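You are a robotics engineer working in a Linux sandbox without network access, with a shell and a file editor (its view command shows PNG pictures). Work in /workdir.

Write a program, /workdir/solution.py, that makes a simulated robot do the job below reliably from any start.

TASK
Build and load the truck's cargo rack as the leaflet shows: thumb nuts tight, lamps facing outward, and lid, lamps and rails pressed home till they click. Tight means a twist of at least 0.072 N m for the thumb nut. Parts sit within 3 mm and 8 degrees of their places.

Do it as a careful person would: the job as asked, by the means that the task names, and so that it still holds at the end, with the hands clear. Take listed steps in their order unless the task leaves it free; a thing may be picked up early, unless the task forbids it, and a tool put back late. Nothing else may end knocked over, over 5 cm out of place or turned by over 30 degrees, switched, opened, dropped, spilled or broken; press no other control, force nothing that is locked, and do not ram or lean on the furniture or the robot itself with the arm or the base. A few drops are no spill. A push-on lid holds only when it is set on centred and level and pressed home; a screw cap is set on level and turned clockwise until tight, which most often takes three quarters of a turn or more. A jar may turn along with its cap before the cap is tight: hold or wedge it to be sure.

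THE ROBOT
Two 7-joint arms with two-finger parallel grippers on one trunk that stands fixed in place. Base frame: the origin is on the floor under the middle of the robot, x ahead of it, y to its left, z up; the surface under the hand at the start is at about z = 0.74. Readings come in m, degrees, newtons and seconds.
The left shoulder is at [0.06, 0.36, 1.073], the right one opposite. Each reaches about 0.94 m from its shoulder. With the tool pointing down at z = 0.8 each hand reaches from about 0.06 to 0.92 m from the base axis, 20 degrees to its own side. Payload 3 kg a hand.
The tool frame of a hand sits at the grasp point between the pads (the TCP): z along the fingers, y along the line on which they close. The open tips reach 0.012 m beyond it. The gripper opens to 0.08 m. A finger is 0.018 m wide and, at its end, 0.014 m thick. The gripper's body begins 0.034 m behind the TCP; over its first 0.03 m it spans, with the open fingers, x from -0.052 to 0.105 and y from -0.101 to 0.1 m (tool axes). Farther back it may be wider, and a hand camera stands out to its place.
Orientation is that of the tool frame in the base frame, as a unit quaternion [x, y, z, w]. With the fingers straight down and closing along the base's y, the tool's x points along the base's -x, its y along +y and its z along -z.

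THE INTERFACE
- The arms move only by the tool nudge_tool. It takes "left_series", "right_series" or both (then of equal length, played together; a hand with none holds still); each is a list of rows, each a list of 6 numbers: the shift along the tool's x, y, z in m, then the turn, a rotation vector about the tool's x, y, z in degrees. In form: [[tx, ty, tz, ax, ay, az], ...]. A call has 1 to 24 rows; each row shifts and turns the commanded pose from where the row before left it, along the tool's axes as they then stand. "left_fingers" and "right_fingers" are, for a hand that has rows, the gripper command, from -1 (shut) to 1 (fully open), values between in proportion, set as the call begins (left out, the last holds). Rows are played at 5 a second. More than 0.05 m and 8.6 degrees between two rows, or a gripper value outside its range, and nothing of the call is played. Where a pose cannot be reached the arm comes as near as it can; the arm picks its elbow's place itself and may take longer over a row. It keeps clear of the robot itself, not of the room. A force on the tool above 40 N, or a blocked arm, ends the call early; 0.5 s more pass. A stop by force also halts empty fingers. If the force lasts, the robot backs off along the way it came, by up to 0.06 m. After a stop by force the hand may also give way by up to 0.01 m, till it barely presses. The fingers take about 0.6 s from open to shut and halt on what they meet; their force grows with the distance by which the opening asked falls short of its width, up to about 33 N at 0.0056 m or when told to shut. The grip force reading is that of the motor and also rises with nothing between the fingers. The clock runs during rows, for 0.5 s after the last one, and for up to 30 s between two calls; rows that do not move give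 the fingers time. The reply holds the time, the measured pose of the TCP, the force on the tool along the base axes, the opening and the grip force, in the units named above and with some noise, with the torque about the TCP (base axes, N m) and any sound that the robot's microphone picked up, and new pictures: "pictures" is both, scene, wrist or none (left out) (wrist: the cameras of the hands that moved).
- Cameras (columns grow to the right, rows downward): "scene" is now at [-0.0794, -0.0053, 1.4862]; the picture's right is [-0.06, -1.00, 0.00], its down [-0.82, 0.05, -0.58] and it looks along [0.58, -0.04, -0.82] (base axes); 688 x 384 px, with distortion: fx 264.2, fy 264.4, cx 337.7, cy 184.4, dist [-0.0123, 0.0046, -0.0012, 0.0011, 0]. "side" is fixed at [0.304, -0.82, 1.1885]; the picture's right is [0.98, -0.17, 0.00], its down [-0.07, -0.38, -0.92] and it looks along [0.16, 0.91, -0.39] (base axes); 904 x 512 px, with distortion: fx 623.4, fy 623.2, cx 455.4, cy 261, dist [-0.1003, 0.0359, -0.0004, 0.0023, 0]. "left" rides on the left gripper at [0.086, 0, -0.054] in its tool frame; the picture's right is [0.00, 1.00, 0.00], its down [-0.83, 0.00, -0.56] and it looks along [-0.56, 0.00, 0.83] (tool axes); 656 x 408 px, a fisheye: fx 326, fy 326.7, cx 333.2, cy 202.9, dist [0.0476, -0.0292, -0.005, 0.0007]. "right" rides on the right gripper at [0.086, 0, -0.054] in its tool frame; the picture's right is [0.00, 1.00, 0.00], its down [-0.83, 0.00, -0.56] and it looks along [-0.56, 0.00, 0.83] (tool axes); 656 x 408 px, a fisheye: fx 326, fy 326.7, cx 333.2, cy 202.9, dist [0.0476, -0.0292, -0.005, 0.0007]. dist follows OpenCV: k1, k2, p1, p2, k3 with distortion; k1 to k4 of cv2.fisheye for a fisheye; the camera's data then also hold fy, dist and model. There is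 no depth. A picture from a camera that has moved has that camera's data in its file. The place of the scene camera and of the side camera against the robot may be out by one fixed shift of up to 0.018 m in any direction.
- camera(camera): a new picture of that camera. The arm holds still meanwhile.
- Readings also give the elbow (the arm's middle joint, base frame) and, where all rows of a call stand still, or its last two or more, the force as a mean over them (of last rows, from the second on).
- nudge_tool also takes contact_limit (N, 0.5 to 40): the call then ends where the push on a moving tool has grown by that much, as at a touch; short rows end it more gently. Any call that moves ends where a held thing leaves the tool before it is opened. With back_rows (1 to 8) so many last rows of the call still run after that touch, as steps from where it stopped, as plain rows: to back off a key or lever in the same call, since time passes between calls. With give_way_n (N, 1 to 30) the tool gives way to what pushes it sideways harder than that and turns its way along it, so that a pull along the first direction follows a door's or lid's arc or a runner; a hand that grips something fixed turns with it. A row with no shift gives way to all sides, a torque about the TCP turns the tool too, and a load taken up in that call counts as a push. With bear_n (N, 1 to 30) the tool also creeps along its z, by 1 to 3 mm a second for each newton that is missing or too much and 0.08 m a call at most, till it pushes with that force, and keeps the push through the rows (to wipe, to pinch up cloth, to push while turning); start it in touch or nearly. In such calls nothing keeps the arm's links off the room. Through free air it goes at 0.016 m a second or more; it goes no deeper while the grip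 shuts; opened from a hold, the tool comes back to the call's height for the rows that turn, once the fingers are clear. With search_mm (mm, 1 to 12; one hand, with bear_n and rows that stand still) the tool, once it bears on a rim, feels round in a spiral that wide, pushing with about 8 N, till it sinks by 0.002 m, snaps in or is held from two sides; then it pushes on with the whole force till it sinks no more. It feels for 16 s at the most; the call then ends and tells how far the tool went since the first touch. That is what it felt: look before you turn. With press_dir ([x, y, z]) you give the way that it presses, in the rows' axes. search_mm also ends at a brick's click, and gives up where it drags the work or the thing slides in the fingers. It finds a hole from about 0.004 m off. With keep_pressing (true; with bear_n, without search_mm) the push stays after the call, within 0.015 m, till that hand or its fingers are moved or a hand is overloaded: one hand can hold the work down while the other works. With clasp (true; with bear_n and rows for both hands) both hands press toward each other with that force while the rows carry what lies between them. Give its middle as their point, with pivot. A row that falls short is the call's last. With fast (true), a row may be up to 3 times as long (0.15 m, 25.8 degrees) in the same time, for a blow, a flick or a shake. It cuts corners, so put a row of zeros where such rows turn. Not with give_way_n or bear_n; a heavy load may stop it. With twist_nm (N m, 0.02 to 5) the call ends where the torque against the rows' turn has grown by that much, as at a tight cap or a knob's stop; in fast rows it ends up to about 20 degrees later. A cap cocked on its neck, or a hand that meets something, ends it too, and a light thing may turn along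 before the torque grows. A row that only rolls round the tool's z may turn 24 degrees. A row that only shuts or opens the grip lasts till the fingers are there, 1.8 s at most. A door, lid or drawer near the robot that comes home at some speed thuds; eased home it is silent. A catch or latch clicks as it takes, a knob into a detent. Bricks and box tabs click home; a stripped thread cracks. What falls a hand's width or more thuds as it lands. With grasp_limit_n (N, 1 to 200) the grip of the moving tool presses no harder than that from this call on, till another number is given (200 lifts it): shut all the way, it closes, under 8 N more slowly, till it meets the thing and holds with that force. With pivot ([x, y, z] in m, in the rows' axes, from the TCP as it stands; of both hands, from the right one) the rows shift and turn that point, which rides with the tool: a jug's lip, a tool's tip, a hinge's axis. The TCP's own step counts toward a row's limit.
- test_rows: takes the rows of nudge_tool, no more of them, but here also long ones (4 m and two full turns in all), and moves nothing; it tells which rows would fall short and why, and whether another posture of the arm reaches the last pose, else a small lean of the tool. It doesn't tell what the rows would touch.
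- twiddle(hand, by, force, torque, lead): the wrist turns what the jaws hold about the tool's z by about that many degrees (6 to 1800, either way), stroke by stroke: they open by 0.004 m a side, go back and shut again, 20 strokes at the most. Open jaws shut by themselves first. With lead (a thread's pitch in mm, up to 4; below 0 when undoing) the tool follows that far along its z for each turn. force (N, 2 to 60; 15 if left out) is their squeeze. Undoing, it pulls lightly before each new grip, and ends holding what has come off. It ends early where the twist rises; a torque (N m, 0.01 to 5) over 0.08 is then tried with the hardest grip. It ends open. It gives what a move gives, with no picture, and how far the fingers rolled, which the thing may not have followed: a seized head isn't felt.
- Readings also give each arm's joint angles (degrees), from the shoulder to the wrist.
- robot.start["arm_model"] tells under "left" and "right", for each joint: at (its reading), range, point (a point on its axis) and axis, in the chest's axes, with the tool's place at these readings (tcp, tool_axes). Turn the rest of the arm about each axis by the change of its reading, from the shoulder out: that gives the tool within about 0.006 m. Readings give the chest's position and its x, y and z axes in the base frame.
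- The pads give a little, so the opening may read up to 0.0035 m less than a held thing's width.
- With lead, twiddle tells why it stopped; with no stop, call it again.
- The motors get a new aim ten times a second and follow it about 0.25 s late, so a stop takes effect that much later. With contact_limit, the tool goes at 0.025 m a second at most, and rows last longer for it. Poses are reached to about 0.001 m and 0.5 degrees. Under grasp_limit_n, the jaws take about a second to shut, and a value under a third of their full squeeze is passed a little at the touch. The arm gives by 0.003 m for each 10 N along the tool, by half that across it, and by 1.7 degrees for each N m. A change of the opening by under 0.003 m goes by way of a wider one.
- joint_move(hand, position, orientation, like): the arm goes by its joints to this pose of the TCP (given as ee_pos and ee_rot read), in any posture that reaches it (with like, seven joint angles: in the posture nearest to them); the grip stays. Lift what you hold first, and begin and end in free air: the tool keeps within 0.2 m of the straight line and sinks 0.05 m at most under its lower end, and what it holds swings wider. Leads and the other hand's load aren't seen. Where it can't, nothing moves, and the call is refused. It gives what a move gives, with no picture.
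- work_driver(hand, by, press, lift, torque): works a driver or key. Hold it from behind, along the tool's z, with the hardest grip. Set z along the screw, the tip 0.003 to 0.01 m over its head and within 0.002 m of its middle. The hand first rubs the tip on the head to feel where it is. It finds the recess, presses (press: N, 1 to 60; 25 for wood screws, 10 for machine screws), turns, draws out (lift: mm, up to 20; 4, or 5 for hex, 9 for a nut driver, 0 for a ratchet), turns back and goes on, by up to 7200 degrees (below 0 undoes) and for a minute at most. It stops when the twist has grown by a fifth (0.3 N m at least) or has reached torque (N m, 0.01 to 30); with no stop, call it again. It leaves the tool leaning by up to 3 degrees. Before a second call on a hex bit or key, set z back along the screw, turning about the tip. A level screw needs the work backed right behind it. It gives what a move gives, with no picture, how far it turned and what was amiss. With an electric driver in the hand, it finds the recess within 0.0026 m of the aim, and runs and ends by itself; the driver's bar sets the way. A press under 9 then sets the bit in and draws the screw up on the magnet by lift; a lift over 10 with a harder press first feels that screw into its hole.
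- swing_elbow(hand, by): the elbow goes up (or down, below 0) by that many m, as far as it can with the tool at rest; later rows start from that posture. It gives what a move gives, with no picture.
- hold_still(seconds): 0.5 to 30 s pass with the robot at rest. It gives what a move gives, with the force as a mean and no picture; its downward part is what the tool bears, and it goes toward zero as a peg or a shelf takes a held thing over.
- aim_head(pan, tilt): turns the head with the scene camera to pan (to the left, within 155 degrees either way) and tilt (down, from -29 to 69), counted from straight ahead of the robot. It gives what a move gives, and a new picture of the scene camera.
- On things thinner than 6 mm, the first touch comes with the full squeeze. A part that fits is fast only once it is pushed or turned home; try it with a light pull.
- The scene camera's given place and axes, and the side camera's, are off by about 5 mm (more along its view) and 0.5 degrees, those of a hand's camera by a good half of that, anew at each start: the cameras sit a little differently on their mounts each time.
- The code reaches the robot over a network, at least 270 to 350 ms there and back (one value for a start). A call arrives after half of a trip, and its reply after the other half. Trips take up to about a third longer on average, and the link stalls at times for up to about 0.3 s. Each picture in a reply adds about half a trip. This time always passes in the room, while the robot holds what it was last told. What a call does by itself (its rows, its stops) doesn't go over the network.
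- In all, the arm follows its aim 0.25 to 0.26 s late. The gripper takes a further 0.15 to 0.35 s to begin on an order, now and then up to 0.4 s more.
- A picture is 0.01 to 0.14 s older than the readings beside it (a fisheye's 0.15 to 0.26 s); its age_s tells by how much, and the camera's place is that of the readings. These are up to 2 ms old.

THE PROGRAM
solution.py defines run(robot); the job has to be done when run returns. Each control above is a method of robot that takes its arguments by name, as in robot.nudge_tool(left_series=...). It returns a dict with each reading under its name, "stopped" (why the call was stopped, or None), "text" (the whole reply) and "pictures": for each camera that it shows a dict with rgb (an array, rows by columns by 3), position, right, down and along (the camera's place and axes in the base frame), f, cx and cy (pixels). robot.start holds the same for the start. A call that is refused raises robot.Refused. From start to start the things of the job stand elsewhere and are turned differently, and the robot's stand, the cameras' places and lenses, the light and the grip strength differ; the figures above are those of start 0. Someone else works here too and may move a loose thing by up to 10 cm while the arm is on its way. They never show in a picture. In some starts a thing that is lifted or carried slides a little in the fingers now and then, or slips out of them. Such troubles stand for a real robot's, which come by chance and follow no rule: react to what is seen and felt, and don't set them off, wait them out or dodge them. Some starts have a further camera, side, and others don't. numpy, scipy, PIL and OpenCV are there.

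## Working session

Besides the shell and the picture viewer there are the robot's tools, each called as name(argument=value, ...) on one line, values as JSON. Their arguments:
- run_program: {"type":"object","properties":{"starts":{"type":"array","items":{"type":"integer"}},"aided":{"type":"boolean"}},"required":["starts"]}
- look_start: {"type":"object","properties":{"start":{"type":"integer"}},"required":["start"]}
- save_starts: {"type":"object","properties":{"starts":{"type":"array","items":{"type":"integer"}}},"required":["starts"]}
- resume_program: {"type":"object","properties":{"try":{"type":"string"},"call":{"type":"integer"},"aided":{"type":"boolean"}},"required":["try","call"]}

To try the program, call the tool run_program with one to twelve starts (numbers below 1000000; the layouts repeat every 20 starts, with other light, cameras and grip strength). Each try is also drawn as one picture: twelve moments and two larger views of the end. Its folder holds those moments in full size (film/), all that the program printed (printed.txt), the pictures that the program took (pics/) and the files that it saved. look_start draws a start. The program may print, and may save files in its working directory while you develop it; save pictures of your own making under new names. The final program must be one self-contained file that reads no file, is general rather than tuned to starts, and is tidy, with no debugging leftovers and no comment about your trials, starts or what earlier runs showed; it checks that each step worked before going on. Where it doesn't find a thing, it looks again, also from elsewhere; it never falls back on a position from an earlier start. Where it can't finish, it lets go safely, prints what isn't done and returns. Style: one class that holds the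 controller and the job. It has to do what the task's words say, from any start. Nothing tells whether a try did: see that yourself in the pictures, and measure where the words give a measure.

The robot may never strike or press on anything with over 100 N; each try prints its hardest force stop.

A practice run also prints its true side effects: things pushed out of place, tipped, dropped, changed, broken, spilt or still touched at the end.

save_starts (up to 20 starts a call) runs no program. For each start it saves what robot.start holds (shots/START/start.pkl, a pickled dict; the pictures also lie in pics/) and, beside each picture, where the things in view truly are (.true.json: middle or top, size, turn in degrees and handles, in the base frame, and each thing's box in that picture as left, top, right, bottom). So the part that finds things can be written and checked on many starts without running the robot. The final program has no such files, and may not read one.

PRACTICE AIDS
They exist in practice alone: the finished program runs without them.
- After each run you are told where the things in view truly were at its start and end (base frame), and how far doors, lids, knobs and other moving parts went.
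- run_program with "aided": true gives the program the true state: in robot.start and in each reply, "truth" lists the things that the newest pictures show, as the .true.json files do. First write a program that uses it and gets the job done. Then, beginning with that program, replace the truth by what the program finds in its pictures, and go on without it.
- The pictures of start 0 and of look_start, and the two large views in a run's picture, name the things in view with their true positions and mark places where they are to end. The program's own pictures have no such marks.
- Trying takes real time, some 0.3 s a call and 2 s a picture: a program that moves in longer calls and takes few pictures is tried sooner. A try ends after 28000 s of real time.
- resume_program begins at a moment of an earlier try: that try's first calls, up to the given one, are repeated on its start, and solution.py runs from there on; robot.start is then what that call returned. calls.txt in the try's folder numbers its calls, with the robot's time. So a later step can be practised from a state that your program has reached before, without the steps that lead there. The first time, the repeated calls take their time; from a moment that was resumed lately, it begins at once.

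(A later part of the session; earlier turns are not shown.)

run_program(starts=[120,121,122,123,124,125,126,127,128,129,130,131])

```text
start 120: the program ran to its end; ended at 978 s after 335 calls; force stops 0; side effects: none; picture: runs/032_start120/film.png
truly, at the start (base frame, m): cargo rack deck middle [0.434, 0.036, 0.762], turned -91.0 degrees; sand ladder middle [0.343, 0.259, 0.752], turned -105.0 degrees; sand ladder middle [0.403, 0.243, 0.752], turned -105.0 degrees; red jerry can middle [0.497, 0.267, 0.764], turned 2.0 degrees; green jerry can middle [0.476, 0.198, 0.764], turned -18.0 degrees; blue jerry can middle [0.281, 0.058, 0.764], turned 45.0 degrees; model cool box middle [0.356, -0.293, 0.755], turned -180.0 degrees; model gas bottle middle [0.375, -0.207, 0.763], turned -154.0 degrees; model fire extinguisher middle [0.426, -0.194, 0.763], turned 55.0 degrees; model tool chest middle [0.627, -0.202, 0.751], turned -88.0 degrees; thumb nut middle [0.673, 0.267, 0.748], turned -54.0 degrees; thumb nut middle [0.557, 0.202, 0.748], turned -164.0 degrees; cool box lid middle [0.303, -0.107, 0.747], turned 70.0 degrees; model spot lamp middle [0.318, -0.215, 0.757], turned 44.0 degrees; model spot lamp middle [0.281, -0.008, 0.757], turned -33.0 degrees; model spot lamp middle [0.4, -0.152, 0.757], turned 2.0 degrees
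truly, at the end (base frame, m): cargo rack deck middle [0.431, 0.039, 0.762], turned -93.0 degrees; sand ladder middle [0.464, 0.052, 0.769], turned -92.0 degrees; sand ladder middle [0.464, 0.052, 0.764], turned -92.0 degrees; red jerry can middle [0.397, 0.137, 0.778], turned -92.0 degrees; green jerry can middle [0.436, 0.135, 0.778], turned -92.0 degrees; blue jerry can middle [0.473, 0.133, 0.778], turned -93.0 degrees; model cool box middle [0.401, 0.073, 0.769], turned -93.0 degrees; model gas bottle middle [0.397, 0.01, 0.777], turned -127.0 degrees; model fire extinguisher middle [0.394, -0.032, 0.777], turned -91.0 degrees; model tool chest middle [0.455, -0.032, 0.765], turned -92.0 degrees; thumb nut middle [0.466, 0.088, 0.78], turned -113.0 degrees; thumb nut middle [0.463, 0.016, 0.78], turned 109.0 degrees; cool box lid middle [0.401, 0.073, 0.786], turned 87.0 degrees; model spot lamp middle [0.375, -0.068, 0.771], turned -92.0 degrees; model spot lamp middle [0.443, -0.071, 0.771], turned -93.0 degrees; model spot lamp middle [0.477, -0.073, 0.771], turned -93.0 degrees
The rack is built and loaded.

start 121: the program ran to its end; ended at 1223 s after 377 calls; force stops 0; side effects: none; picture: runs/032_start121/film.png
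truly, at the start (base frame, m): cargo rack deck middle [0.453, -0.006, 0.762], turned -92.0 degrees; sand ladder middle [0.287, 0.235, 0.752], turned -97.0 degrees; sand ladder middle [0.348, 0.227, 0.752], turned -97.0 degrees; red jerry can middle [0.533, 0.178, 0.764], turned -171.0 degrees; green jerry can middle [0.611, 0.148, 0.764], turned 92.0 degrees; blue jerry can middle [0.326, 0.108, 0.764], turned 13.0 degrees; model cool box middle [0.328, -0.2, 0.755], turned -85.0 degrees; model gas bottle middle [0.399, -0.228, 0.763], turned -64.0 degrees; model fire extinguisher middle [0.581, -0.179, 0.763], turned 28.0 degrees; model tool chest middle [0.315, -0.118, 0.751], turned -133.0 degrees; thumb nut middle [0.338, -0.059, 0.748], turned -143.0 degrees; thumb nut middle [0.539, 0.274, 0.748], turned 6.0 degrees; cool box lid middle [0.454, -0.285, 0.747], turned -94.0 degrees; model spot lamp middle [0.408, -0.167, 0.757], turned 15.0 degrees; model spot lamp middle [0.551, -0.3, 0.757], turned 140.0 degrees; model spot lamp middle [0.595, -0.121, 0.757], turned 42.0 degrees
truly, at the end (base frame, m): cargo rack deck middle [0.45, -0.008, 0.762], turned -93.0 degrees; sand ladder middle [0.484, 0.004, 0.769], turned -93.0 degrees; sand ladder middle [0.484, 0.004, 0.764], turned -93.0 degrees; red jerry can middle [0.417, 0.09, 0.778], turned -93.0 degrees; green jerry can middle [0.455, 0.087, 0.778], turned -93.0 degrees; blue jerry can middle [0.493, 0.087, 0.778], turned -93.0 degrees; model cool box middle [0.421, 0.025, 0.769], turned -93.0 degrees; model gas bottle middle [0.416, -0.037, 0.777], turned -31.0 degrees; model fire extinguisher middle [0.414, -0.078, 0.777], turned -93.0 degrees; model tool chest middle [0.474, -0.079, 0.765],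 turned -93.0 degrees; thumb nut middle [0.486, 0.041, 0.78], turned -111.0 degrees; thumb nut middle [0.482, -0.031, 0.78], turned -48.0 degrees; cool box lid middle [0.421, 0.025, 0.786], turned -93.0 degrees; model spot lamp middle [0.496, -0.12, 0.771], turned -94.0 degrees; model spot lamp middle [0.428, -0.116, 0.771], turned -92.0 degrees; model spot lamp middle [0.394, -0.115, 0.771], turned -93.0 degrees
Setback: stopped in row 9 (right hand): the held thing left the tool; the commanded pose is now the measured one.
The rack is built and loaded.

start 122: the program ran to its end; ended at 1723 s after 412 calls; force stops 0; side effects: none; picture: runs/032_start122/film.png
truly, at the start (base frame, m): cargo rack deck middle [0.599, 0.032, 0.762], turned -89.0 degrees; sand ladder middle [0.575, 0.236, 0.752], turned -85.0 degrees; sand ladder middle [0.636, 0.242, 0.752], turned -85.0 degrees; red jerry can middle [0.464, 0.089, 0.764], turned 81.0 degrees; green jerry can middle [0.542, 0.325, 0.764], turned 7.0 degrees; blue jerry can middle [0.481, 0.019, 0.764], turned 139.0 degrees; model cool box middle [0.497, -0.187, 0.755], turned -100.0 degrees; model gas bottle middle [0.497, -0.292, 0.763], turned -9.0 degrees; model fire extinguisher middle [0.738, -0.193, 0.763], turned -167.0 degrees; model tool chest middle [0.787, -0.256, 0.751], turned -11.0 degrees; thumb nut middle [0.509, 0.203, 0.748], turned 42.0 degrees; thumb nut middle [0.733, 0.258, 0.748], turned 77.0 degrees; cool box lid middle [0.47, -0.058, 0.747], turned -145.0 degrees; model spot lamp middle [0.43, 0.012, 0.757], turned -157.0 degrees; model spot lamp middle [0.753, -0.102, 0.757], turned -77.0 degrees; model spot lamp middle [0.736, -0.29, 0.757], turned 117.0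 degrees
truly, at the end (base frame, m): cargo rack deck middle [0.597, 0.034, 0.762], turned -92.0 degrees; sand ladder middle [0.63, 0.048, 0.764], turned -92.0 degrees; sand ladder middle [0.63, 0.048, 0.769], turned -92.0 degrees; red jerry can middle [0.562, 0.131, 0.778], turned -92.0 degrees; green jerry can middle [0.599, 0.13, 0.778], turned -92.0 degrees; blue jerry can middle [0.637, 0.13, 0.778], turned -91.0 degrees; model cool box middle [0.566, 0.067, 0.769], turned -92.0 degrees; model gas bottle middle [0.563, 0.005, 0.777], turned 35.0 degrees; model fire extinguisher middle [0.562, -0.037, 0.777], turned -90.0 degrees; model tool chest middle [0.623, -0.036, 0.765], turned -91.0 degrees; thumb nut middle [0.631, 0.084, 0.78], turned 15.0 degrees; thumb nut middle [0.629, 0.012, 0.78], turned 4.0 degrees; cool box lid middle [0.566, 0.067, 0.786], turned -91.0 degrees; model spot lamp middle [0.577, -0.075, 0.771], turned -91.0 degrees; model spot lamp middle [0.645, -0.076, 0.771], turned -92.0 degrees; model spot lamp middle [0.611, -0.075, 0.771], turned -91.0 degrees
Setback: stopped in row 13 (left hand): the held thing left the tool; the commanded pose is now the measured one.
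Setback: no rail is in sight.
Setback: no rail is in sight.
Setback: no rail is in sight.
Setback: no rail is in sight.
Setback: no rail is in sight.
Not done: rail.

start 123: the program ran to its end; ended at 1052 s after 349 calls; force stops 0; side effects: none; picture: runs/032_start123/film.png
truly, at the start (base frame, m): cargo rack deck middle [0.451, 0.093, 0.762], turned -90.0 degrees; sand ladder middle [0.371, 0.387, 0.752], turned -95.0 degrees; sand ladder middle [0.433, 0.382, 0.752], turned -95.0 degrees; red jerry can middle [0.595, 0.252, 0.764], turned -177.0 degrees; green jerry can middle [0.562, 0.373, 0.764], turned 6.0 degrees; blue jerry can middle [0.485, 0.32, 0.764], turned -73.0 degrees; model cool box middle [0.335, 0.168, 0.755], turned -98.0 degrees; model gas bottle middle [0.324, -0.201, 0.763], turned 108.0 degrees; model fire extinguisher middle [0.323, 0.252, 0.763], turned 164.0 degrees; model tool chest middle [0.464, -0.188, 0.751], turned 2.0 degrees; thumb nut middle [0.536, 0.265, 0.748], turned 111.0 degrees; thumb nut middle [0.272, 0.223, 0.748], turned 23.0 degrees; cool box lid middle [0.307, 0.062, 0.747], turned 9.0 degrees; model spot lamp middle [0.329, -0.064, 0.757], turned -67.0 degrees; model spot lamp middle [0.575, -0.176, 0.757], turned 2.0 degrees; model spot lamp middle [0.399, -0.148, 0.757], turned -93.0 degrees
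truly, at the end (base frame, m): cargo rack deck middle [0.449, 0.094, 0.762], turned -91.0 degrees; sand ladder middle [0.483, 0.108, 0.769], turned -91.0 degrees; sand ladder middle [0.482, 0.108, 0.764], turned -91.0 degrees; red jerry can middle [0.412, 0.19, 0.778], turned -91.0 degrees; green jerry can middle [0.45, 0.189, 0.778], turned -90.0 degrees; blue jerry can middle [0.488, 0.19, 0.778], turned -91.0 degrees; model cool box middle [0.418, 0.127, 0.769], turned -91.0 degrees; model gas bottle middle [0.415, 0.065, 0.777], turned 124.0 degrees; model fire extinguisher middle [0.414, 0.022, 0.777], turned -90.0 degrees; model tool chest middle [0.475, 0.023, 0.765], turned 90.0 degrees; thumb nut middle [0.483, 0.143, 0.78], turned 85.0 degrees; thumb nut middle [0.482, 0.071, 0.78], turned 28.0 degrees; cool box lid middle [0.418, 0.127, 0.786], turned 89.0 degrees; model spot lamp middle [0.43, -0.016, 0.771], turned -90.0 degrees; model spot lamp middle [0.464, -0.016, 0.771], turned -92.0 degrees; model spot lamp middle [0.396, -0.015, 0.771], turned -91.0 degrees
Setback: the lid has moved.
The rack is built and loaded.

start 124: the program ran to its end; ended at 952 s after 331 calls; force stops 0; side effects: none; picture: runs/032_start124/film.png
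truly, at the start (base frame, m): cargo rack deck middle [0.424, 0.027, 0.762], turned -88.0 degrees; sand ladder middle [0.364, 0.232, 0.752], turned -90.0 degrees; sand ladder middle [0.426, 0.232, 0.752], turned -90.0 degrees; red jerry can middle [0.376, 0.349, 0.764], turned 80.0 degrees; green jerry can middle [0.567, 0.252, 0.764], turned -161.0 degrees; blue jerry can middle [0.284, 0.008, 0.764], turned 71.0 degrees; model cool box middle [0.282, -0.188, 0.755], turned 10.0 degrees; model gas bottle middle [0.513, -0.284, 0.763], turned -110.0 degrees; model fire extinguisher middle [0.275, -0.121, 0.763], turned 161.0 degrees; model tool chest middle [0.437, -0.3, 0.751], turned 72.0 degrees; thumb nut middle [0.28, 0.165, 0.748], turned -3.0 degrees; thumb nut middle [0.491, 0.242, 0.748], turned 19.0 degrees; cool box lid middle [0.624, -0.111, 0.747], turned 21.0 degrees; model spot lamp middle [0.428, -0.193, 0.757], turned -141.0 degrees; model spot lamp middle [0.379, -0.233, 0.757], turned -157.0 degrees; model spot lamp middle [0.381, -0.157, 0.757], turned -19.0 degrees
truly, at the end (base frame, m): cargo rack deck middle [0.421, 0.025, 0.762], turned -87.0 degrees; sand ladder middle [0.453, 0.041, 0.769], turned -86.0 degrees; sand ladder middle [0.453, 0.041, 0.764], turned -87.0 degrees; red jerry can middle [0.378, 0.118, 0.778], turned -87.0 degrees; green jerry can middle [0.416, 0.121, 0.778], turned -86.0 degrees; blue jerry can middle [0.454, 0.122, 0.778], turned -87.0 degrees; model cool box middle [0.388, 0.054, 0.769], turned 93.0 degrees; model gas bottle middle [0.39, -0.008, 0.777], turned -60.0 degrees; model fire extinguisher middle [0.392, -0.048, 0.777], turned -87.0 degrees; model tool chest middle [0.453, -0.044, 0.765],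 turned 93.0 degrees; thumb nut middle [0.455, 0.004, 0.78], turned -45.0 degrees; thumb nut middle [0.452, 0.076, 0.78], turned -58.0 degrees; cool box lid middle [0.388, 0.054, 0.786], turned 93.0 degrees; model spot lamp middle [0.41, -0.086, 0.771], turned -87.0 degrees; model spot lamp middle [0.376, -0.087, 0.771], turned -87.0 degrees; model spot lamp middle [0.444, -0.084, 0.771], turned -88.0 degrees
The rack is built and loaded.

start 125: the program ran to its end; ended at 950 s after 328 calls; force stops 0; side effects: none; picture: runs/032_start125/film.png
truly, at the start (base frame, m): cargo rack deck middle [0.451, 0.043, 0.762], turned -93.0 degrees; sand ladder middle [0.315, 0.269, 0.752], turned -94.0 degrees; sand ladder middle [0.377, 0.265, 0.752], turned -94.0 degrees; red jerry can middle [0.373, 0.406, 0.764], turned 82.0 degrees; green jerry can middle [0.448, 0.357, 0.764], turned 32.0 degrees; blue jerry can middle [0.524, 0.198, 0.764], turned 165.0 degrees; model cool box middle [0.327, -0.18, 0.755], turned 142.0 degrees; model gas bottle middle [0.608, -0.149, 0.763], turned 158.0 degrees; model fire extinguisher middle [0.334, -0.092, 0.763], turned -33.0 degrees; model tool chest middle [0.55, -0.22, 0.751], turned 20.0 degrees; thumb nut middle [0.581, 0.391, 0.748], turned -118.0 degrees; thumb nut middle [0.452, 0.226, 0.748], turned -103.0 degrees; cool box lid middle [0.354, -0.272, 0.747], turned 167.0 degrees; model spot lamp middle [0.261, -0.17, 0.757], turned -45.0 degrees; model spot lamp middle [0.413, -0.123, 0.757], turned 18.0 degrees; model spot lamp middle [0.281, -0.026, 0.757], turned 138.0 degrees
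truly, at the end (base frame, m): cargo rack deck middle [0.447, 0.044, 0.762], turned -94.0 degrees; sand ladder middle [0.48, 0.056, 0.769], turned -94.0 degrees; sand ladder middle [0.48, 0.056, 0.764], turned -94.0 degrees; red jerry can middle [0.416, 0.143, 0.778], turned -94.0 degrees; green jerry can middle [0.453, 0.14, 0.778], turned -95.0 degrees; blue jerry can middle [0.491, 0.137, 0.778], turned -94.0 degrees; model cool box middle [0.418, 0.078, 0.769], turned 86.0 degrees; model gas bottle middle [0.411, 0.016, 0.777], turned -157.0 degrees; model fire extinguisher middle [0.408, -0.025, 0.777], turned -94.0 degrees; model tool chest middle [0.469, -0.028, 0.765], turned -94.0 degrees; thumb nut middle [0.478, 0.02, 0.78], turned 150.0 degrees; thumb nut middle [0.483, 0.092, 0.78], turned -120.0 degrees; cool box lid middle [0.418, 0.078, 0.786], turned -95.0 degrees; model spot lamp middle [0.388, -0.061, 0.771], turned -94.0 degrees; model spot lamp middle [0.489, -0.069, 0.771], turned -95.0 degrees; model spot lamp middle [0.455, -0.066, 0.771], turned -94.0 degrees
The rack is built and loaded.

start 126: the program ran to its end; ended at 1103 s after 361 calls; force stops 0; side effects: none; picture: runs/032_start126/film.png
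truly, at the start (base frame, m): cargo rack deck middle [0.537, -0.045, 0.762], turned -90.0 degrees; sand ladder middle [0.377, 0.166, 0.752], turned -93.0 degrees; sand ladder middle [0.439, 0.163, 0.752], turned -93.0 degrees; red jerry can middle [0.649, 0.197, 0.764], turned 115.0 degrees; green jerry can middle [0.597, 0.189, 0.764], turned 80.0 degrees; blue jerry can middle [0.724, 0.153, 0.764], turned 71.0 degrees; model cool box middle [0.386, -0.026, 0.755], turned 80.0 degrees; model gas bottle middle [0.495, -0.267, 0.763], turned -83.0 degrees; model fire extinguisher middle [0.406, -0.212, 0.763], turned 22.0 degrees; model tool chest middle [0.559, -0.215, 0.751], turned -60.0 degrees; thumb nut middle [0.569, 0.123, 0.748], turned 28.0 degrees; thumb nut middle [0.423, 0.072, 0.748], turned -162.0 degrees; cool box lid middle [0.468, -0.202, 0.747], turned 179.0 degrees; model spot lamp middle [0.402, -0.33, 0.757], turned 31.0 degrees; model spot lamp middle [0.593, -0.263, 0.757], turned 31.0 degrees; model spot lamp middle [0.429, -0.156, 0.757], turned 94.0 degrees
truly, at the end (base frame, m): cargo rack deck middle [0.534, -0.043, 0.762], turned -93.0 degrees; sand ladder middle [0.568, -0.031, 0.764], turned -93.0 degrees; sand ladder middle [0.568, -0.031, 0.769], turned -93.0 degrees; red jerry can middle [0.501, 0.055, 0.778], turned -93.0 degrees; green jerry can middle [0.539, 0.052, 0.778], turned -93.0 degrees; blue jerry can middle [0.577, 0.051, 0.778], turned -93.0 degrees; model cool box middle [0.504, -0.011, 0.769], turned 87.0 degrees; model gas bottle middle [0.5, -0.072, 0.777], turned -59.0 degrees; model fire extinguisher middle [0.497, -0.114, 0.777], turned -94.0 degrees; model tool chest middle [0.558, -0.115, 0.765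], turned -93.0 degrees; thumb nut middle [0.57, 0.005, 0.78], turned 3.0 degrees; thumb nut middle [0.566, -0.067, 0.78], turned 113.0 degrees; cool box lid middle [0.504, -0.011, 0.786], turned -93.0 degrees; model spot lamp middle [0.477, -0.15, 0.771], turned -93.0 degrees; model spot lamp middle [0.511, -0.152, 0.771], turned -93.0 degrees; model spot lamp middle [0.545, -0.154, 0.771], turned -93.0 degrees
Setback: the lid has moved.
The rack is built and loaded.

start 127: the program ran to its end; ended at 1008 s after 346 calls; force stops 1, the hardest at 40 N; side effects: none; picture: runs/032_start127/film.png
truly, at the start (base frame, m): cargo rack deck middle [0.588, 0.047, 0.762], turned -89.0 degrees; sand ladder middle [0.482, 0.29, 0.752], turned -100.0 degrees; sand ladder middle [0.543, 0.279, 0.752], turned -100.0 degrees; red jerry can middle [0.721, 0.224, 0.764], turned -56.0 degrees; green jerry can middle [0.551, 0.381, 0.764], turned 24.0 degrees; blue jerry can middle [0.793, 0.371, 0.764], turned -7.0 degrees; model cool box middle [0.45, 0.11, 0.755], turned -37.0 degrees; model gas bottle middle [0.699, -0.233, 0.763], turned 75.0 degrees; model fire extinguisher middle [0.472, -0.078, 0.763], turned 52.0 degrees; model tool chest middle [0.753, -0.107, 0.751], turned 73.0 degrees; thumb nut middle [0.635, 0.258, 0.748], turned 44.0 degrees; thumb nut middle [0.478, 0.2, 0.748], turned -158.0 degrees; cool box lid middle [0.51, -0.142, 0.747], turned -89.0 degrees; model spot lamp middle [0.416, -0.06, 0.757], turned -137.0 degrees; model spot lamp middle [0.621, -0.279, 0.757], turned 148.0 degrees; model spot lamp middle [0.743, -0.159, 0.757], turned 118.0 degrees
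truly, at the end (base frame, m): cargo rack deck middle [0.585, 0.051, 0.762], turned -90.0 degrees; sand ladder middle [0.618, 0.065, 0.769], turned -90.0 degrees; sand ladder middle [0.618, 0.065, 0.764], turned -89.0 degrees; red jerry can middle [0.546, 0.147, 0.778], turned -90.0 degrees; green jerry can middle [0.584, 0.146, 0.778], turned -90.0 degrees; blue jerry can middle [0.622, 0.148, 0.778], turned -90.0 degrees; model cool box middle [0.553, 0.083, 0.769], turned -90.0 degrees; model gas bottle middle [0.552, 0.02, 0.777], turned 115.0 degrees; model fire extinguisher middle [0.552, -0.022, 0.777], turned -91.0 degrees; model tool chest middle [0.613, -0.019, 0.765], turned 90.0 degrees; thumb nut middle [0.618, 0.101, 0.78], turned 18.0 degrees; thumb nut middle [0.618, 0.029, 0.78], turned 166.0 degrees; cool box lid middle [0.553, 0.083, 0.786], turned -90.0 degrees; model spot lamp middle [0.534, -0.059, 0.771], turned -89.0 degrees; model spot lamp middle [0.636, -0.058, 0.771], turned -89.0 degrees; model spot lamp middle [0.568, -0.059, 0.771], turned -90.0 degrees
Setback: the cool box has moved.
The rack is built and loaded.

start 128: the program ran to its end; ended at 945 s after 331 calls; force stops 0; side effects: none; picture: runs/032_start128/film.png
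truly, at the start (base frame, m): cargo rack deck middle [0.469, 0.127, 0.762], turned -78.0 degrees; sand ladder middle [0.355, 0.344, 0.752], turned -95.0 degrees; sand ladder middle [0.417, 0.338, 0.752], turned -95.0 degrees; red jerry can middle [0.5, 0.347, 0.764], turned -98.0 degrees; green jerry can middle [0.33, 0.131, 0.764], turned -128.0 degrees; blue jerry can middle [0.549, 0.412, 0.764], turned 167.0 degrees; model cool box middle [0.38, -0.125, 0.755], turned -105.0 degrees; model gas bottle middle [0.45, -0.141, 0.763], turned 39.0 degrees; model fire extinguisher middle [0.661, -0.159, 0.763], turned -35.0 degrees; model tool chest middle [0.506, -0.203, 0.751], turned -70.0 degrees; thumb nut middle [0.5, 0.302, 0.748], turned -90.0 degrees; thumb nut middle [0.641, 0.313, 0.748], turned -114.0 degrees; cool box lid middle [0.669, -0.052, 0.747], turned -86.0 degrees; model spot lamp middle [0.433, -0.038, 0.757], turned -98.0 degrees; model spot lamp middle [0.59, -0.177, 0.757], turned -73.0 degrees; model spot lamp middle [0.334, 0.047, 0.757], turned -105.0 degrees
truly, at the end (base frame, m): cargo rack deck middle [0.471, 0.13, 0.762], turned -79.0 degrees; sand ladder middle [0.501, 0.15, 0.769], turned -79.0 degrees; sand ladder middle [0.5, 0.15, 0.764], turned -79.0 degrees; red jerry can middle [0.416, 0.218, 0.778], turned -80.0 degrees; green jerry can middle [0.452, 0.225, 0.778], turned -80.0 degrees; blue jerry can middle [0.49, 0.232, 0.778], turned -80.0 degrees; model cool box middle [0.434, 0.157, 0.769], turned -80.0 degrees; model gas bottle middle [0.444, 0.095, 0.777], turned 67.0 degrees; model fire extinguisher middle [0.451, 0.053, 0.777], turned -79.0 degrees; model tool chest middle [0.51, 0.067, 0.765], turned -79.0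 degrees; thumb nut middle [0.507, 0.115, 0.78], turned -115.0 degrees; thumb nut middle [0.494, 0.185, 0.78], turned -175.0 degrees; cool box lid middle [0.434, 0.157, 0.786], turned -79.0 degrees; model spot lamp middle [0.541, 0.032, 0.771], turned -80.0 degrees; model spot lamp middle [0.44, 0.013, 0.771], turned -80.0 degrees; model spot lamp middle [0.507, 0.026, 0.771], turned -79.0 degrees
The rack is built and loaded.

start 129: the program ran to its end; ended at 1146 s after 391 calls; force stops 0; side effects: none; picture: runs/032_start129/film.png
truly, at the start (base frame, m): cargo rack deck middle [0.49, -0.089, 0.762], turned -90.0 degrees; sand ladder middle [0.411, 0.107, 0.752], turned -90.0 degrees; sand ladder middle [0.473, 0.107, 0.752], turned -90.0 degrees; red jerry can middle [0.415, -0.247, 0.764], turned -66.0 degrees; green jerry can middle [0.598, 0.084, 0.764], turned 10.0 degrees; blue jerry can middle [0.66, 0.113, 0.764], turned 12.0 degrees; model cool box middle [0.472, -0.364, 0.755], turned -12.0 degrees; model gas bottle middle [0.332, -0.183, 0.763], turned 100.0 degrees; model fire extinguisher middle [0.346, -0.23, 0.763], turned -54.0 degrees; model tool chest middle [0.554, -0.372, 0.751], turned 34.0 degrees; thumb nut middle [0.568, 0.225, 0.748], turned -140.0 degrees; thumb nut middle [0.521, 0.106, 0.748], turned -8.0 degrees; cool box lid middle [0.663, -0.282, 0.747], turned 79.0 degrees; model spot lamp middle [0.367, 0.049, 0.757], turned 85.0 degrees; model spot lamp middle [0.321, -0.008, 0.757], turned 6.0 degrees; model spot lamp middle [0.333, -0.333, 0.757], turned -38.0 degrees
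truly, at the end (base frame, m): cargo rack deck middle [0.487, -0.087, 0.762], turned -89.0 degrees; sand ladder middle [0.52, -0.073, 0.764], turned -90.0 degrees; sand ladder middle [0.52, -0.073, 0.769], turned -90.0 degrees; red jerry can middle [0.448, 0.008, 0.778], turned -90.0 degrees; green jerry can middle [0.486, 0.009, 0.778], turned -90.0 degrees; blue jerry can middle [0.523, 0.009, 0.778], turned -90.0 degrees; model cool box middle [0.455, -0.056, 0.769], turned 90.0 degrees; model gas bottle middle [0.454, -0.117, 0.777], turned 117.0 degrees; model fire extinguisher middle [0.454, -0.16, 0.777], turned -90.0 degrees; model tool chest middle [0.515, -0.157, 0.765], turned -90.0 degrees; thumb nut middle [0.519, -0.037, 0.78], turned 164.0 degrees; thumb nut middle [0.52, -0.109, 0.78], turned -95.0 degrees; cool box lid middle [0.455, -0.056, 0.786], turned 90.0 degrees; model spot lamp middle [0.471, -0.197, 0.771], turned -90.0 degrees; model spot lamp middle [0.539, -0.196, 0.771], turned -90.0 degrees; model spot lamp middle [0.437, -0.197, 0.771], turned -89.0 degrees
Setback: stopped in row 14 (left hand): the held thing left the tool; the commanded pose is now the measured one.
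The rack is built and loaded.

start 130: the program ran to its end; ended at 1149 s after 369 calls; force stops 0; side effects: none; picture: runs/032_start130/film.png
truly, at the start (base frame, m): cargo rack deck middle [0.433, 0.16, 0.762], turned -87.0 degrees; sand ladder middle [0.288, 0.358, 0.752], turned -85.0 degrees; sand ladder middle [0.35, 0.363, 0.752], turned -85.0 degrees; red jerry can middle [0.407, 0.463, 0.764], turned 11.0 degrees; green jerry can middle [0.295, 0.072, 0.764], turned 110.0 degrees; blue jerry can middle [0.69, 0.448, 0.764], turned 170.0 degrees; model cool box middle [0.369, -0.046, 0.755], turned -150.0 degrees; model gas bottle middle [0.577, 0.037, 0.763], turned -23.0 degrees; model fire extinguisher middle [0.417, -0.104, 0.763], turned 111.0 degrees; model tool chest middle [0.528, -0.12, 0.751], turned 82.0 degrees; thumb nut middle [0.463, 0.326, 0.748], turned 147.0 degrees; thumb nut middle [0.289, 0.219, 0.748], turned -76.0 degrees; cool box lid middle [0.311, -0.15, 0.747], turned 44.0 degrees; model spot lamp middle [0.644, 0.052, 0.757], turned -72.0 degrees; model spot lamp middle [0.281, -0.077, 0.757], turned -143.0 degrees; model spot lamp middle [0.404, -0.15, 0.757], turned 100.0 degrees
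truly, at the end (base frame, m): cargo rack deck middle [0.429, 0.158, 0.762], turned -88.0 degrees; sand ladder middle [0.461, 0.173, 0.764], turned -88.0 degrees; sand ladder middle [0.461, 0.173, 0.769], turned -88.0 degrees; red jerry can middle [0.388, 0.252, 0.778], turned -87.0 degrees; green jerry can middle [0.425, 0.254, 0.778], turned -89.0 degrees; blue jerry can middle [0.464, 0.255, 0.778], turned -88.0 degrees; model cool box middle [0.396, 0.189, 0.769], turned -88.0 degrees; model gas bottle middle [0.397, 0.128, 0.777], turned -25.0 degrees; model fire extinguisher middle [0.398, 0.084, 0.777], turned -88.0 degrees; model tool chest middle [0.459, 0.089, 0.765], turned -88.0 degrees; thumb nut middle [0.46, 0.209, 0.78], turned 120.0 degrees; thumb nut middle [0.462, 0.137, 0.78], turned -121.0 degrees; cool box lid middle [0.396, 0.189, 0.786], turned 92.0 degrees; model spot lamp middle [0.483, 0.05, 0.771], turned -88.0 degrees; model spot lamp middle [0.415, 0.048, 0.771], turned -89.0 degrees; model spot lamp middle [0.381, 0.047, 0.771], turned -87.0 degrees
Setback: the cool box has moved.
Setback: the tool chest is not where it was.
The rack is built and loaded.

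start 131: the program ran to its end; ended at 919 s after 325 calls; force stops 0; side effects: none; picture: runs/032_start131/film.png
truly, at the start (base frame, m): cargo rack deck middle [0.545, 0.024, 0.762], turned -88.0 degrees; sand ladder middle [0.424, 0.27, 0.752], turned -94.0 degrees; sand ladder middle [0.486, 0.265, 0.752], turned -94.0 degrees; red jerry can middle [0.651, 0.196, 0.764], turned -167.0 degrees; green jerry can middle [0.589, 0.194, 0.764], turned -73.0 degrees; blue jerry can middle [0.79, 0.159, 0.764], turned 19.0 degrees; model cool box middle [0.473, -0.162, 0.755], turned -92.0 degrees; model gas bottle middle [0.407, -0.059, 0.763], turned -101.0 degrees; model fire extinguisher middle [0.424, -0.108, 0.763], turned -43.0 degrees; model tool chest middle [0.548, -0.323, 0.751], turned 38.0 degrees; thumb nut middle [0.781, 0.215, 0.748], turned 1.0 degrees; thumb nut middle [0.408, 0.059, 0.748], turned 108.0 degrees; cool box lid middle [0.495, -0.247, 0.747], turned 21.0 degrees; model spot lamp middle [0.717, -0.234, 0.757], turned -108.0 degrees; model spot lamp middle [0.531, -0.172, 0.757], turned 72.0 degrees; model spot lamp middle [0.373, -0.202, 0.757], turned -165.0 degrees
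truly, at the end (base frame, m): cargo rack deck middle [0.542, 0.025, 0.762], turned -88.0 degrees; sand ladder middle [0.574, 0.041, 0.764], turned -88.0 degrees; sand ladder middle [0.574, 0.041, 0.769], turned -88.0 degrees; red jerry can middle [0.5, 0.119, 0.778], turned -88.0 degrees; green jerry can middle [0.538, 0.121, 0.778], turned -88.0 degrees; blue jerry can middle [0.577, 0.122, 0.778], turned -88.0 degrees; model cool box middle [0.509, 0.056, 0.769], turned -88.0 degrees; model gas bottle middle [0.509, -0.006, 0.777], turned -68.0 degrees; model fire extinguisher middle [0.511, -0.048, 0.777], turned -86.0 degrees; model tool chest middle [0.572, -0.044, 0.765], turned -88.0 degrees; thumb nut middle [0.573, 0.076, 0.78], turned -49.0 degrees; thumb nut middle [0.576, 0.004, 0.78], turned 88.0 degrees; cool box lid middle [0.509, 0.056, 0.786], turned 92.0 degrees; model spot lamp middle [0.597, -0.082, 0.771], turned -88.0 degrees; model spot lamp middle [0.529, -0.085, 0.771], turned -88.0 degrees; model spot lamp middle [0.495, -0.086, 0.771], turned -87.0 degrees
The rack is built and loaded.
```

```bash
cd /workdir/dev; python3 sm.py -q '032_*' | cut -c1-230 | grep -v "final:" | head -90; grep -h "## lever" ../runs/032_*/trace.txt | awk '{printf "%s/%s ",$3,$4}'
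```

```text
== 032_start120
 23 ladder r c20 L0.70 C0.69 G-1.1 D0.59 H0.50 @-1.6,-0.2,-18.4 @-0.9,0.2,-17.7 D0.59 H0.50 @-0.6,-0.4,0.6 @0.3,-0.1,0.5 D0.69 C0.46
156 blue   l c1 L0.65 C0.60 G-0.1 D0.61 H0.26 @-0.3,-0.4,-0.1 @-0.4,-0.3,-0.1 D0.65 C0.31
257 lamp   r c3 L0.56 C0.57 G-1.1 D0.60 H0.57 SLID0.62(0.0,-0.4,-0.3) @-0.3,0.0,-0.1* D0.65 C0.49
== 032_start121
155 blue   l c1 L0.58 C0.55 G-0.5 D0.60 H0.22 @-0.3,-0.3,0.2 @-0.3,-0.8,0.2 D0.60 C0.29
192 box    l c3 L0.48 C0.51 G0.1 D0.55 H0.28 @-0.2,0.1,0.7 @-0.2,-0.1,0.7 D0.60 C0.33 ELBOW:0.1096
206 lid    r c6 L0.73 C0.74 G-1.1 D0.46 H0.46 SLID0.60(-0.2,0.1,3.1) @0.9,0.4,0.6* D0.53 C0.72
326 rail   r c4 L0.46 C0.55(-1.4,0.1,3.2,0.0) G-0.1 !!330 stopped in row 9 (right hand): the held thing left the tool; D0.56
      342 EXAMINE rail [0.58 -0.06 0.749] [0.33 580 -56.4 749 0.00 1 0.01] [0.232 730 -147 750 -0.458 0.588 -0.667]
      345 EXAMINE rail [0.518 -0.01 0.866] [0.295 569 -74.7 750 -0.00 -1 0.00]
      348 EXAMINE rail [0.451 -0.01 0.74] [0.502 580 -56.9 749 0.00 1 0.01] [-0.222 381 2.95 774 0.01 -0.121 0.993]
354 rail   r c32 TILT90 WAY:relay steady to [0.381 0.00 0.754] 0.1451 w 21.4 [25.2 10 26] L0.33 C0.35 G-0.3 H0.44 G0.4 ELBOW:0.106 D0.43 H0.40 @1.1,0.8,0.1* D0.48 C0.51 D0.46
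== 032_start122
150 blue   l c1 L0.72 C0.68 G-0.3 D0.59 H0.22 @0.0,0.2,0.1 @-0.0,-0.3,-0.0 D0.67 C0.33
162 green  l c2 L0.71 C0.67 G0.1 D0.55 H0.42 @2.0,0.4,-10.2 @0.9,-0.6,-9.7 D0.57 H0.42 @-0.2,0.4,-0.3 @-0.9,0.0,-0.5 D0.59 C0.40
192 box    r c2 L0.48 C0.49 G0.0 D0.46 H0.34 @-0.4,-0.3,0.3 @-0.2,0.2,0.4 D0.55 C0.28(0.7,0.4,-2.2,0.6)
290 lamp   r c2 L0.55 C0.54 G-1.4 D0.53 H0.45 SLID0.51(-0.1,0.4,-0.2) @-1.0,0.0,-0.3* D0.61 C0.56
316 rail   l c4 L0.45 C0.55(2.5,0.1,6.1,0.1) G-0.1 !!320 stopped in row 13 (left hand): the held thing left the tool; D0.59
      332 EXAMINE rail [0.689 0.105 0.762] [0.208 702 138 757 0.01 0.619 -0.785]
      335 EXAMINE rail [0.532 0.03 0.865] [0.197 410 42.1 788 0.168 -0.937 0.307] [-0.166 528 42.9 778 0.00 -0.09 0.996]
      338 EXAMINE rail [0.597 0.03 0.74] [-0.03 597 23.4 760 0.01 -0.05 0.999] [-0.201 528 42.8 775 -0.01 -0.06 0.998] !!338 no rail is in sight D0.60
      350 EXAMINE rail [0.689 0.105 0.761] [0.208 702 134 757 0.01 0.62 -0.785]
      353 EXAMINE rail [0.532 0.03 0.865] [0.07 404 56.3 782 0.366 -0.08 -0.927] [-0.137 527 42.7 778 -0.00 -0.109 0.994]
      356 EXAMINE rail [0.597 0.03 0.74] [-0.11 593 15.6 769 -0.00 -0.886 -0.463] [-0.199 528 43.2 774 -0.01 -0.06 0.998] !!356 no rail is in sight D0.60
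      368 EXAMINE rail [0.689 0.105 0.762] [0.225 702 140 757 -0.01 -0.603 -0.798]
      371 EXAMINE rail [0.532 0.03 0.865] [0.136 417 51.3 800 0.279 -0.121 -0.953] [-0.153 528 42.8 778 0.01 -0.08 0.997]
      374 EXAMINE rail [0.597 0.03 0.74] [-0.03 589 30.2 767 -0.03 -0.992 0.126] [-0.191 528 42.6 775 -0.00 -0.09 0.996] !!374 no rail is in sight D0.59
      386 EXAMINE rail [0.689 0.106 0.76] [0.224 703 138 757 0.01 0.618 -0.786]
      389 EXAMINE rail [0.532 0.03 0.865] [0.193 405 47.6 779 -0.166 0.923 0.348] [-0.137 527 42.7 778 0.00 -0.0995 0.995]
      392 EXAMINE rail [0.597 0.03 0.741] [0.07 594 25.2 776 0.08 -0.142 -0.987] [-0.202 527 42.6 775 -0.01 -0.0966 0.995] !!392 no rail is in sight D0.60
      404 EXAMINE rail [0.69 0.106 0.758] [0.214 702 139 759 0.04 0.565 -0.824]
      407 EXAMINE rail [0.532 0.03 0.865] [0.192 403 54.4 778 0.05 -0.955 0.291] [-0.121 527 42.9 779 -0.00 -0.105 0.994]
      410 EXAMINE rail [0.597 0.03 0.741] [0.158 593 14.1 771 -0.09 -0.882 -0.462] [-0.201 528 42.7 776 -0.00 -0.0978 0.995] !!410 no rail is in sight
== 032_start123
 22 ladder l c21 lean15>15 L0.78 C0.71 G-1.2 D0.51 H0.50 @-0.1,0.6,-0.5 @-0.2,0.4,-0.6 D0.56 C0.46
152 blue   l c0 L0.54 C0.51 G0.1 D0.47 H0.22 @-0.7,-0.4,0.3 @-0.5,-0.8,0.2 D0.52 C0.24(-0.3,0.4,0.1,-4.4) D0.47 C0.38
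191 box    l c11 lean15>15 L0.40 C0.45 G0.3 D0.52 H0.27 @-0.1,0.1,0.6 @-0.2,0.1,0.6 D0.54 C0.25(-1.4,-0.5,-6.7,0.6)
203 lid    l c6 L0.71 C-0.35 !!204 the lid has moved D0.51
      216 EXAMINE lid [0.281 0.02 0.747] [0.703 281 18.2 748 -0.00 -0.00 1] [0.554 281 18.2 755 -0.00 0.00 -1]
259 bottle l c3 L0.39 C0.39 G-0.4 D0.41 H0.28 @-0.9,0.5,0.5 @-0.7,0.3,0.3 D0.49 C0.31
== 032_start124
189 box    l c2 L0.46 C0.43 G0.0 D0.52 H0.29 @-0.8,-0.4,0.8 @-1.0,-0.3,0.7 D0.59 C0.26(-1.1,0.1,-2.3,-0.2)
304 rail   r c1 L0.46 C0.56(-0.1,0.3,7.0,-0.1) G0.2 D0.45 H0.46 SLID0.53(1.6,0.0,-4.9) @-1.0,-0.4,-0.9* D0.51 C0.45
316 rail   r c6 L0.50 C0.55(2.1,-0.2,5.1,-0.0) G0.2 D0.47 H0.45 SLID0.54(1.6,0.1,-5.3) @1.0,0.4,-0.8* D0.53 C0.49 D0.47
== 032_start125
 23 ladder r c20 L0.63 C0.66 G-1.4 D0.55 H0.48 @0.1,-0.2,0.6 @0.6,-0.0,0.6 D0.68 C0.42
152 blue   l c1 L0.58 C0.56 G-0.3 D0.57 H0.24 @-0.4,0.4,0.1 @-0.1,-0.1,0.1 D0.62 C0.34
189 box    l c2 L0.44 C0.47 G0.3 D0.49 H0.29 @-1.2,-0.3,0.4 @-0.9,-0.5,0.1 D0.63 C0.36
== 032_start126
      10 EXAMINE lamp [0.68 -0.2 0.754] [0.495 680 -199 752 1 -0.02 0.01] [0.492 680 -199 752 1 -0.02 0.01] [0.22 680 -199 755 -0.99 0.03 0.141]
156 blue   l c2 L0.67 C0.63 G-0.3 D0.62 H0.23 @0.0,-0.1,-0.2 @0.4,-0.1,-0.3 D0.63 C0.33(-0.4,0.4,0.5,-4.5)
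193 box    l c1 L0.49 C0.51 G0.2 D0.51 H0.29 @-1.0,0.0,0.7 @-0.5,-0.4,0.7 D0.59 C0.29(-1.2,0.4,-2.5,-0.1)
206 lid    r c11 L0.76 C-0.38 !!207 the lid has moved D0.59
      219 EXAMINE lid [0.439 -0.253 0.748] [0.735 439 -252 747 -0.00 0.00 1] [0.581 439 -252 754 0.00 0.00 -1] [0.05 434 -255 765 -0.993 -0.099 -0.07]
273 lamp   r c52 TILT90 lean15>75 WAY:alone steady to [0.398 0.03 0.744] 0 w 20.63 [9.56 0.52 34.4] L0.50 C0.38 G-1.2
      283 EXAMINE lamp [0.398 0.03 0.761] [0.594 399 27.2 757 0.01 -0.00 1] ELBOW:0.1126
335 rail   r c0 L0.40 C0.54(-0.9,0.5,8.0,0.0) G0.4 D0.51 H0.47 SLID0.54(1.8,-0.1,-5.1) @-0.2,0.3,-1.4* D0.56 C0.45
347 rail   r c4 L0.47 C0.51(-1.5,0.1,6.9,-0.0) G0.3(-0.3,-0.3,2.1) D0.55 H0.45 SLID0.55(1.6,-0.2,-5.6) @0.8,0.0,-1.4* D0.59 C0.50(-1.6,0.0,2.1,-0.0) D0.47
== 032_start127
154 blue   l c0 L0.50 C0.50 G-0.3 D0.51 H0.23 @-0.2,-0.4,0.0 @-0.2,-0.3,-0.1 D0.54 C0.26
190 box    l c1 L0.43 C-0.41 !!191 the cool box has moved D0.57
      203 EXAMINE cool box [0.467 0.168 0.753] [0.472 466 169 755 0.01 0.01 1] [0.47 466 169 755 0.01 0.01 1] [0.362 466 169 754 0.01 0.02 -1]
206 box    l c1 WAY:alone steady to [0.554 0.08 0.754] 0.05006 w 33.3 [0.00 0 25] L0.39 C0.46 G0.2 D0.50 H0.28 @-0.2,0.6,1.2 @-0.3,0.1,1.2 D0.55 C0.27(-1.5,-0.3,-3.7,-0.0)
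320 rail   l c1 L0.54 C0.53(1.2,0.1,2.7,0.0) G0.0 D0.44 H0.43 SLID0.49(0.1,0.3,-3.3) @-0.0,0.2,-0.3* D0.54 C0.50
== 032_start128
 23 ladder r c27 L0.66 C0.70 G-1.0 D0.58 H0.42 @-0.3,-0.6,-0.3 @-0.4,0.1,-0.4 D0.70 C0.34
188 box    l c1 L0.50 C0.49 G0.4 D0.51 H0.25 @-0.5,-0.8,1.1 D0.59 C0.29(-1.0,0.3,-2.7,0.4)
214 chest  r c8 L0.43 C0.25 G-0.6 D0.48 H0.33 @-0.9,0.5,0.1 @0.5,0.5,-0.1 D0.61 C0.64
316 rail   l c4 L0.43 C0.54(2.5,-0.3,7.8,-0.1) G0.2 D0.52 H0.39 SLID0.45(0.6,0.2,-4.9) @-1.4,0.1,-1.0* D0.61 C0.49 D0.52
== 032_start129
152 blue   l c1 L0.63 C0.54 G-0.2 D0.61 H0.23 @-0.7,0.3,0.2 @-0.6,-0.0,0.1 D0.67 C0.33
164 green  l c2 L0.66 C0.62 G0.1 !!168 stopped in row 14 (left hand): the held thing left the tool; D0.63 ELBOW:0.1221 ELBOW:0.1357
      182 EXAMINE green can [0.61 0.02 0.749] [0.552 610 22.3 748 -0.01 1 -0.02] [0.465 611 21.9 748 0.01 -0.999 -0.03] [0.217 608 23.1 757 -0.989 0.104 -0.103]
188 green  l c19 TILT90 WAY:relay steady to [0.59 0.147 0.74] 0 w 34.2 [-0.00 6.3 16.3] L0.58 C0.58 G0.1 H0.60 ELBOW:0.1281 G-0.3 ELBOW:0.1345
      208 EXAMINE green can [0.59 0.147 0.763] [0.614 591 147 764 0.01 0.00 1] [0.327 589 147 757 -0.997 -0.06 0.05] [0.299 589 146 757 0.997 0.06 -0.05]
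211 green  l c2 WAY:alone steady to [0.487 0.01 0.754] 0.02518 w 34.2 [-0.00 0.00 37] L0.71 C0.65 G0.0 D0.61 H0.29 @-0.7,0.1,-11.2 @0.3,1.2,-10.5 D0.60 H0.31 @-0.6,0.2,-0.5 @0.2,0.8,-0.5 D0.66 C0.39 ELBOW:0.1354
363 rail   r c1 L0.42 C0.61(-0.3,0.1,7.6,0.0) G0.3 D0.49 H0.46 SLID0.56(0.6,0.2,-6.2) @-0.8,0.2,-1.3* D0.55 C0.46
376 rail   r c18 L0.49 C0.56 G0.1 D0.47 H0.41 SLID0.48(2.0,0.2,-5.0) @1.1,0.2,-0.7* D0.56 C0.49(-1.8,-0.1,2.9,-0.0) D0.48
== 032_start130
 22 ladder r c30 lean15>15 L0.60 C0.66 G-0.7 D0.62 H0.43 @-1.3,0.1,-0.8 @-1.1,0.6,-1.0 D0.66 C0.39
191 box    l c1 L0.44 C-0.28 !!192 the cool box has moved D0.53
      204 EXAMINE cool box [0.42 -0.03 0.753] [0.508 420 -25.7 755 -0.00 -0.02 1] [0.397 420 -25.8 755 0.00 -0.03 -1] [0.282 420 -26.1 755 -0.01 0.999 -0.03] ELBOW:0.1159
209 box    l c2 WAY:alone steady to [0.397 0.188 0.754] 0.02326 w 33.3 [-0.00 -0.00 25] L0.43 C0.47 G0.3 D0.45 H0.26 @-0.8,0.6,0.8 @-0.8,0.6,0.6 D0.56 C0.25(-0.8,-0.3,-2.4,0.2)
234 chest  l c8 L0.33 !!234 the tool chest is not where it was D0.53 ELBOW:0.1125
      247 EXAMINE tool chest [0.528 -0.12 0.753] [0.523 528 -120 753 0.00 -0.00 1] [0.443 528 -120 750 -0.01 0.00 -1] [0.365 528 -118 752 -1 0.00 -0.00]
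== 032_start131
287 lamp   r c4 L0.53 C0.57(-0.1,-1.1,-2.1,0.2) G-1.3 D0.50 H0.49 SLID0.55(0.1,0.3,0.1) @-1.1,-0.4,0.3* D0.56 C0.52
299 rail   r c0 L0.41 C0.56(-0.4,-0.3,6.5,-0.1) G0.0 D0.43 H0.51 SLID0.57(0.3,-0.1,-4.9) @-0.6,-0.3,-2.1* D0.52 C0.49(-0.3,-0.1,2.1,-0.0)
0.3156/2.363 0.4228/-4.199 0.3533/-0.06969 0.4918/1.312 0.4166/1.684 0.356/0.2415 0.3881/0.2233 0.3875/-0.6854 0.447/-1.713 0.3763/0.8158 0.4612/-1.633 0.3027/-0.8366 0.4155/0.9941 
```

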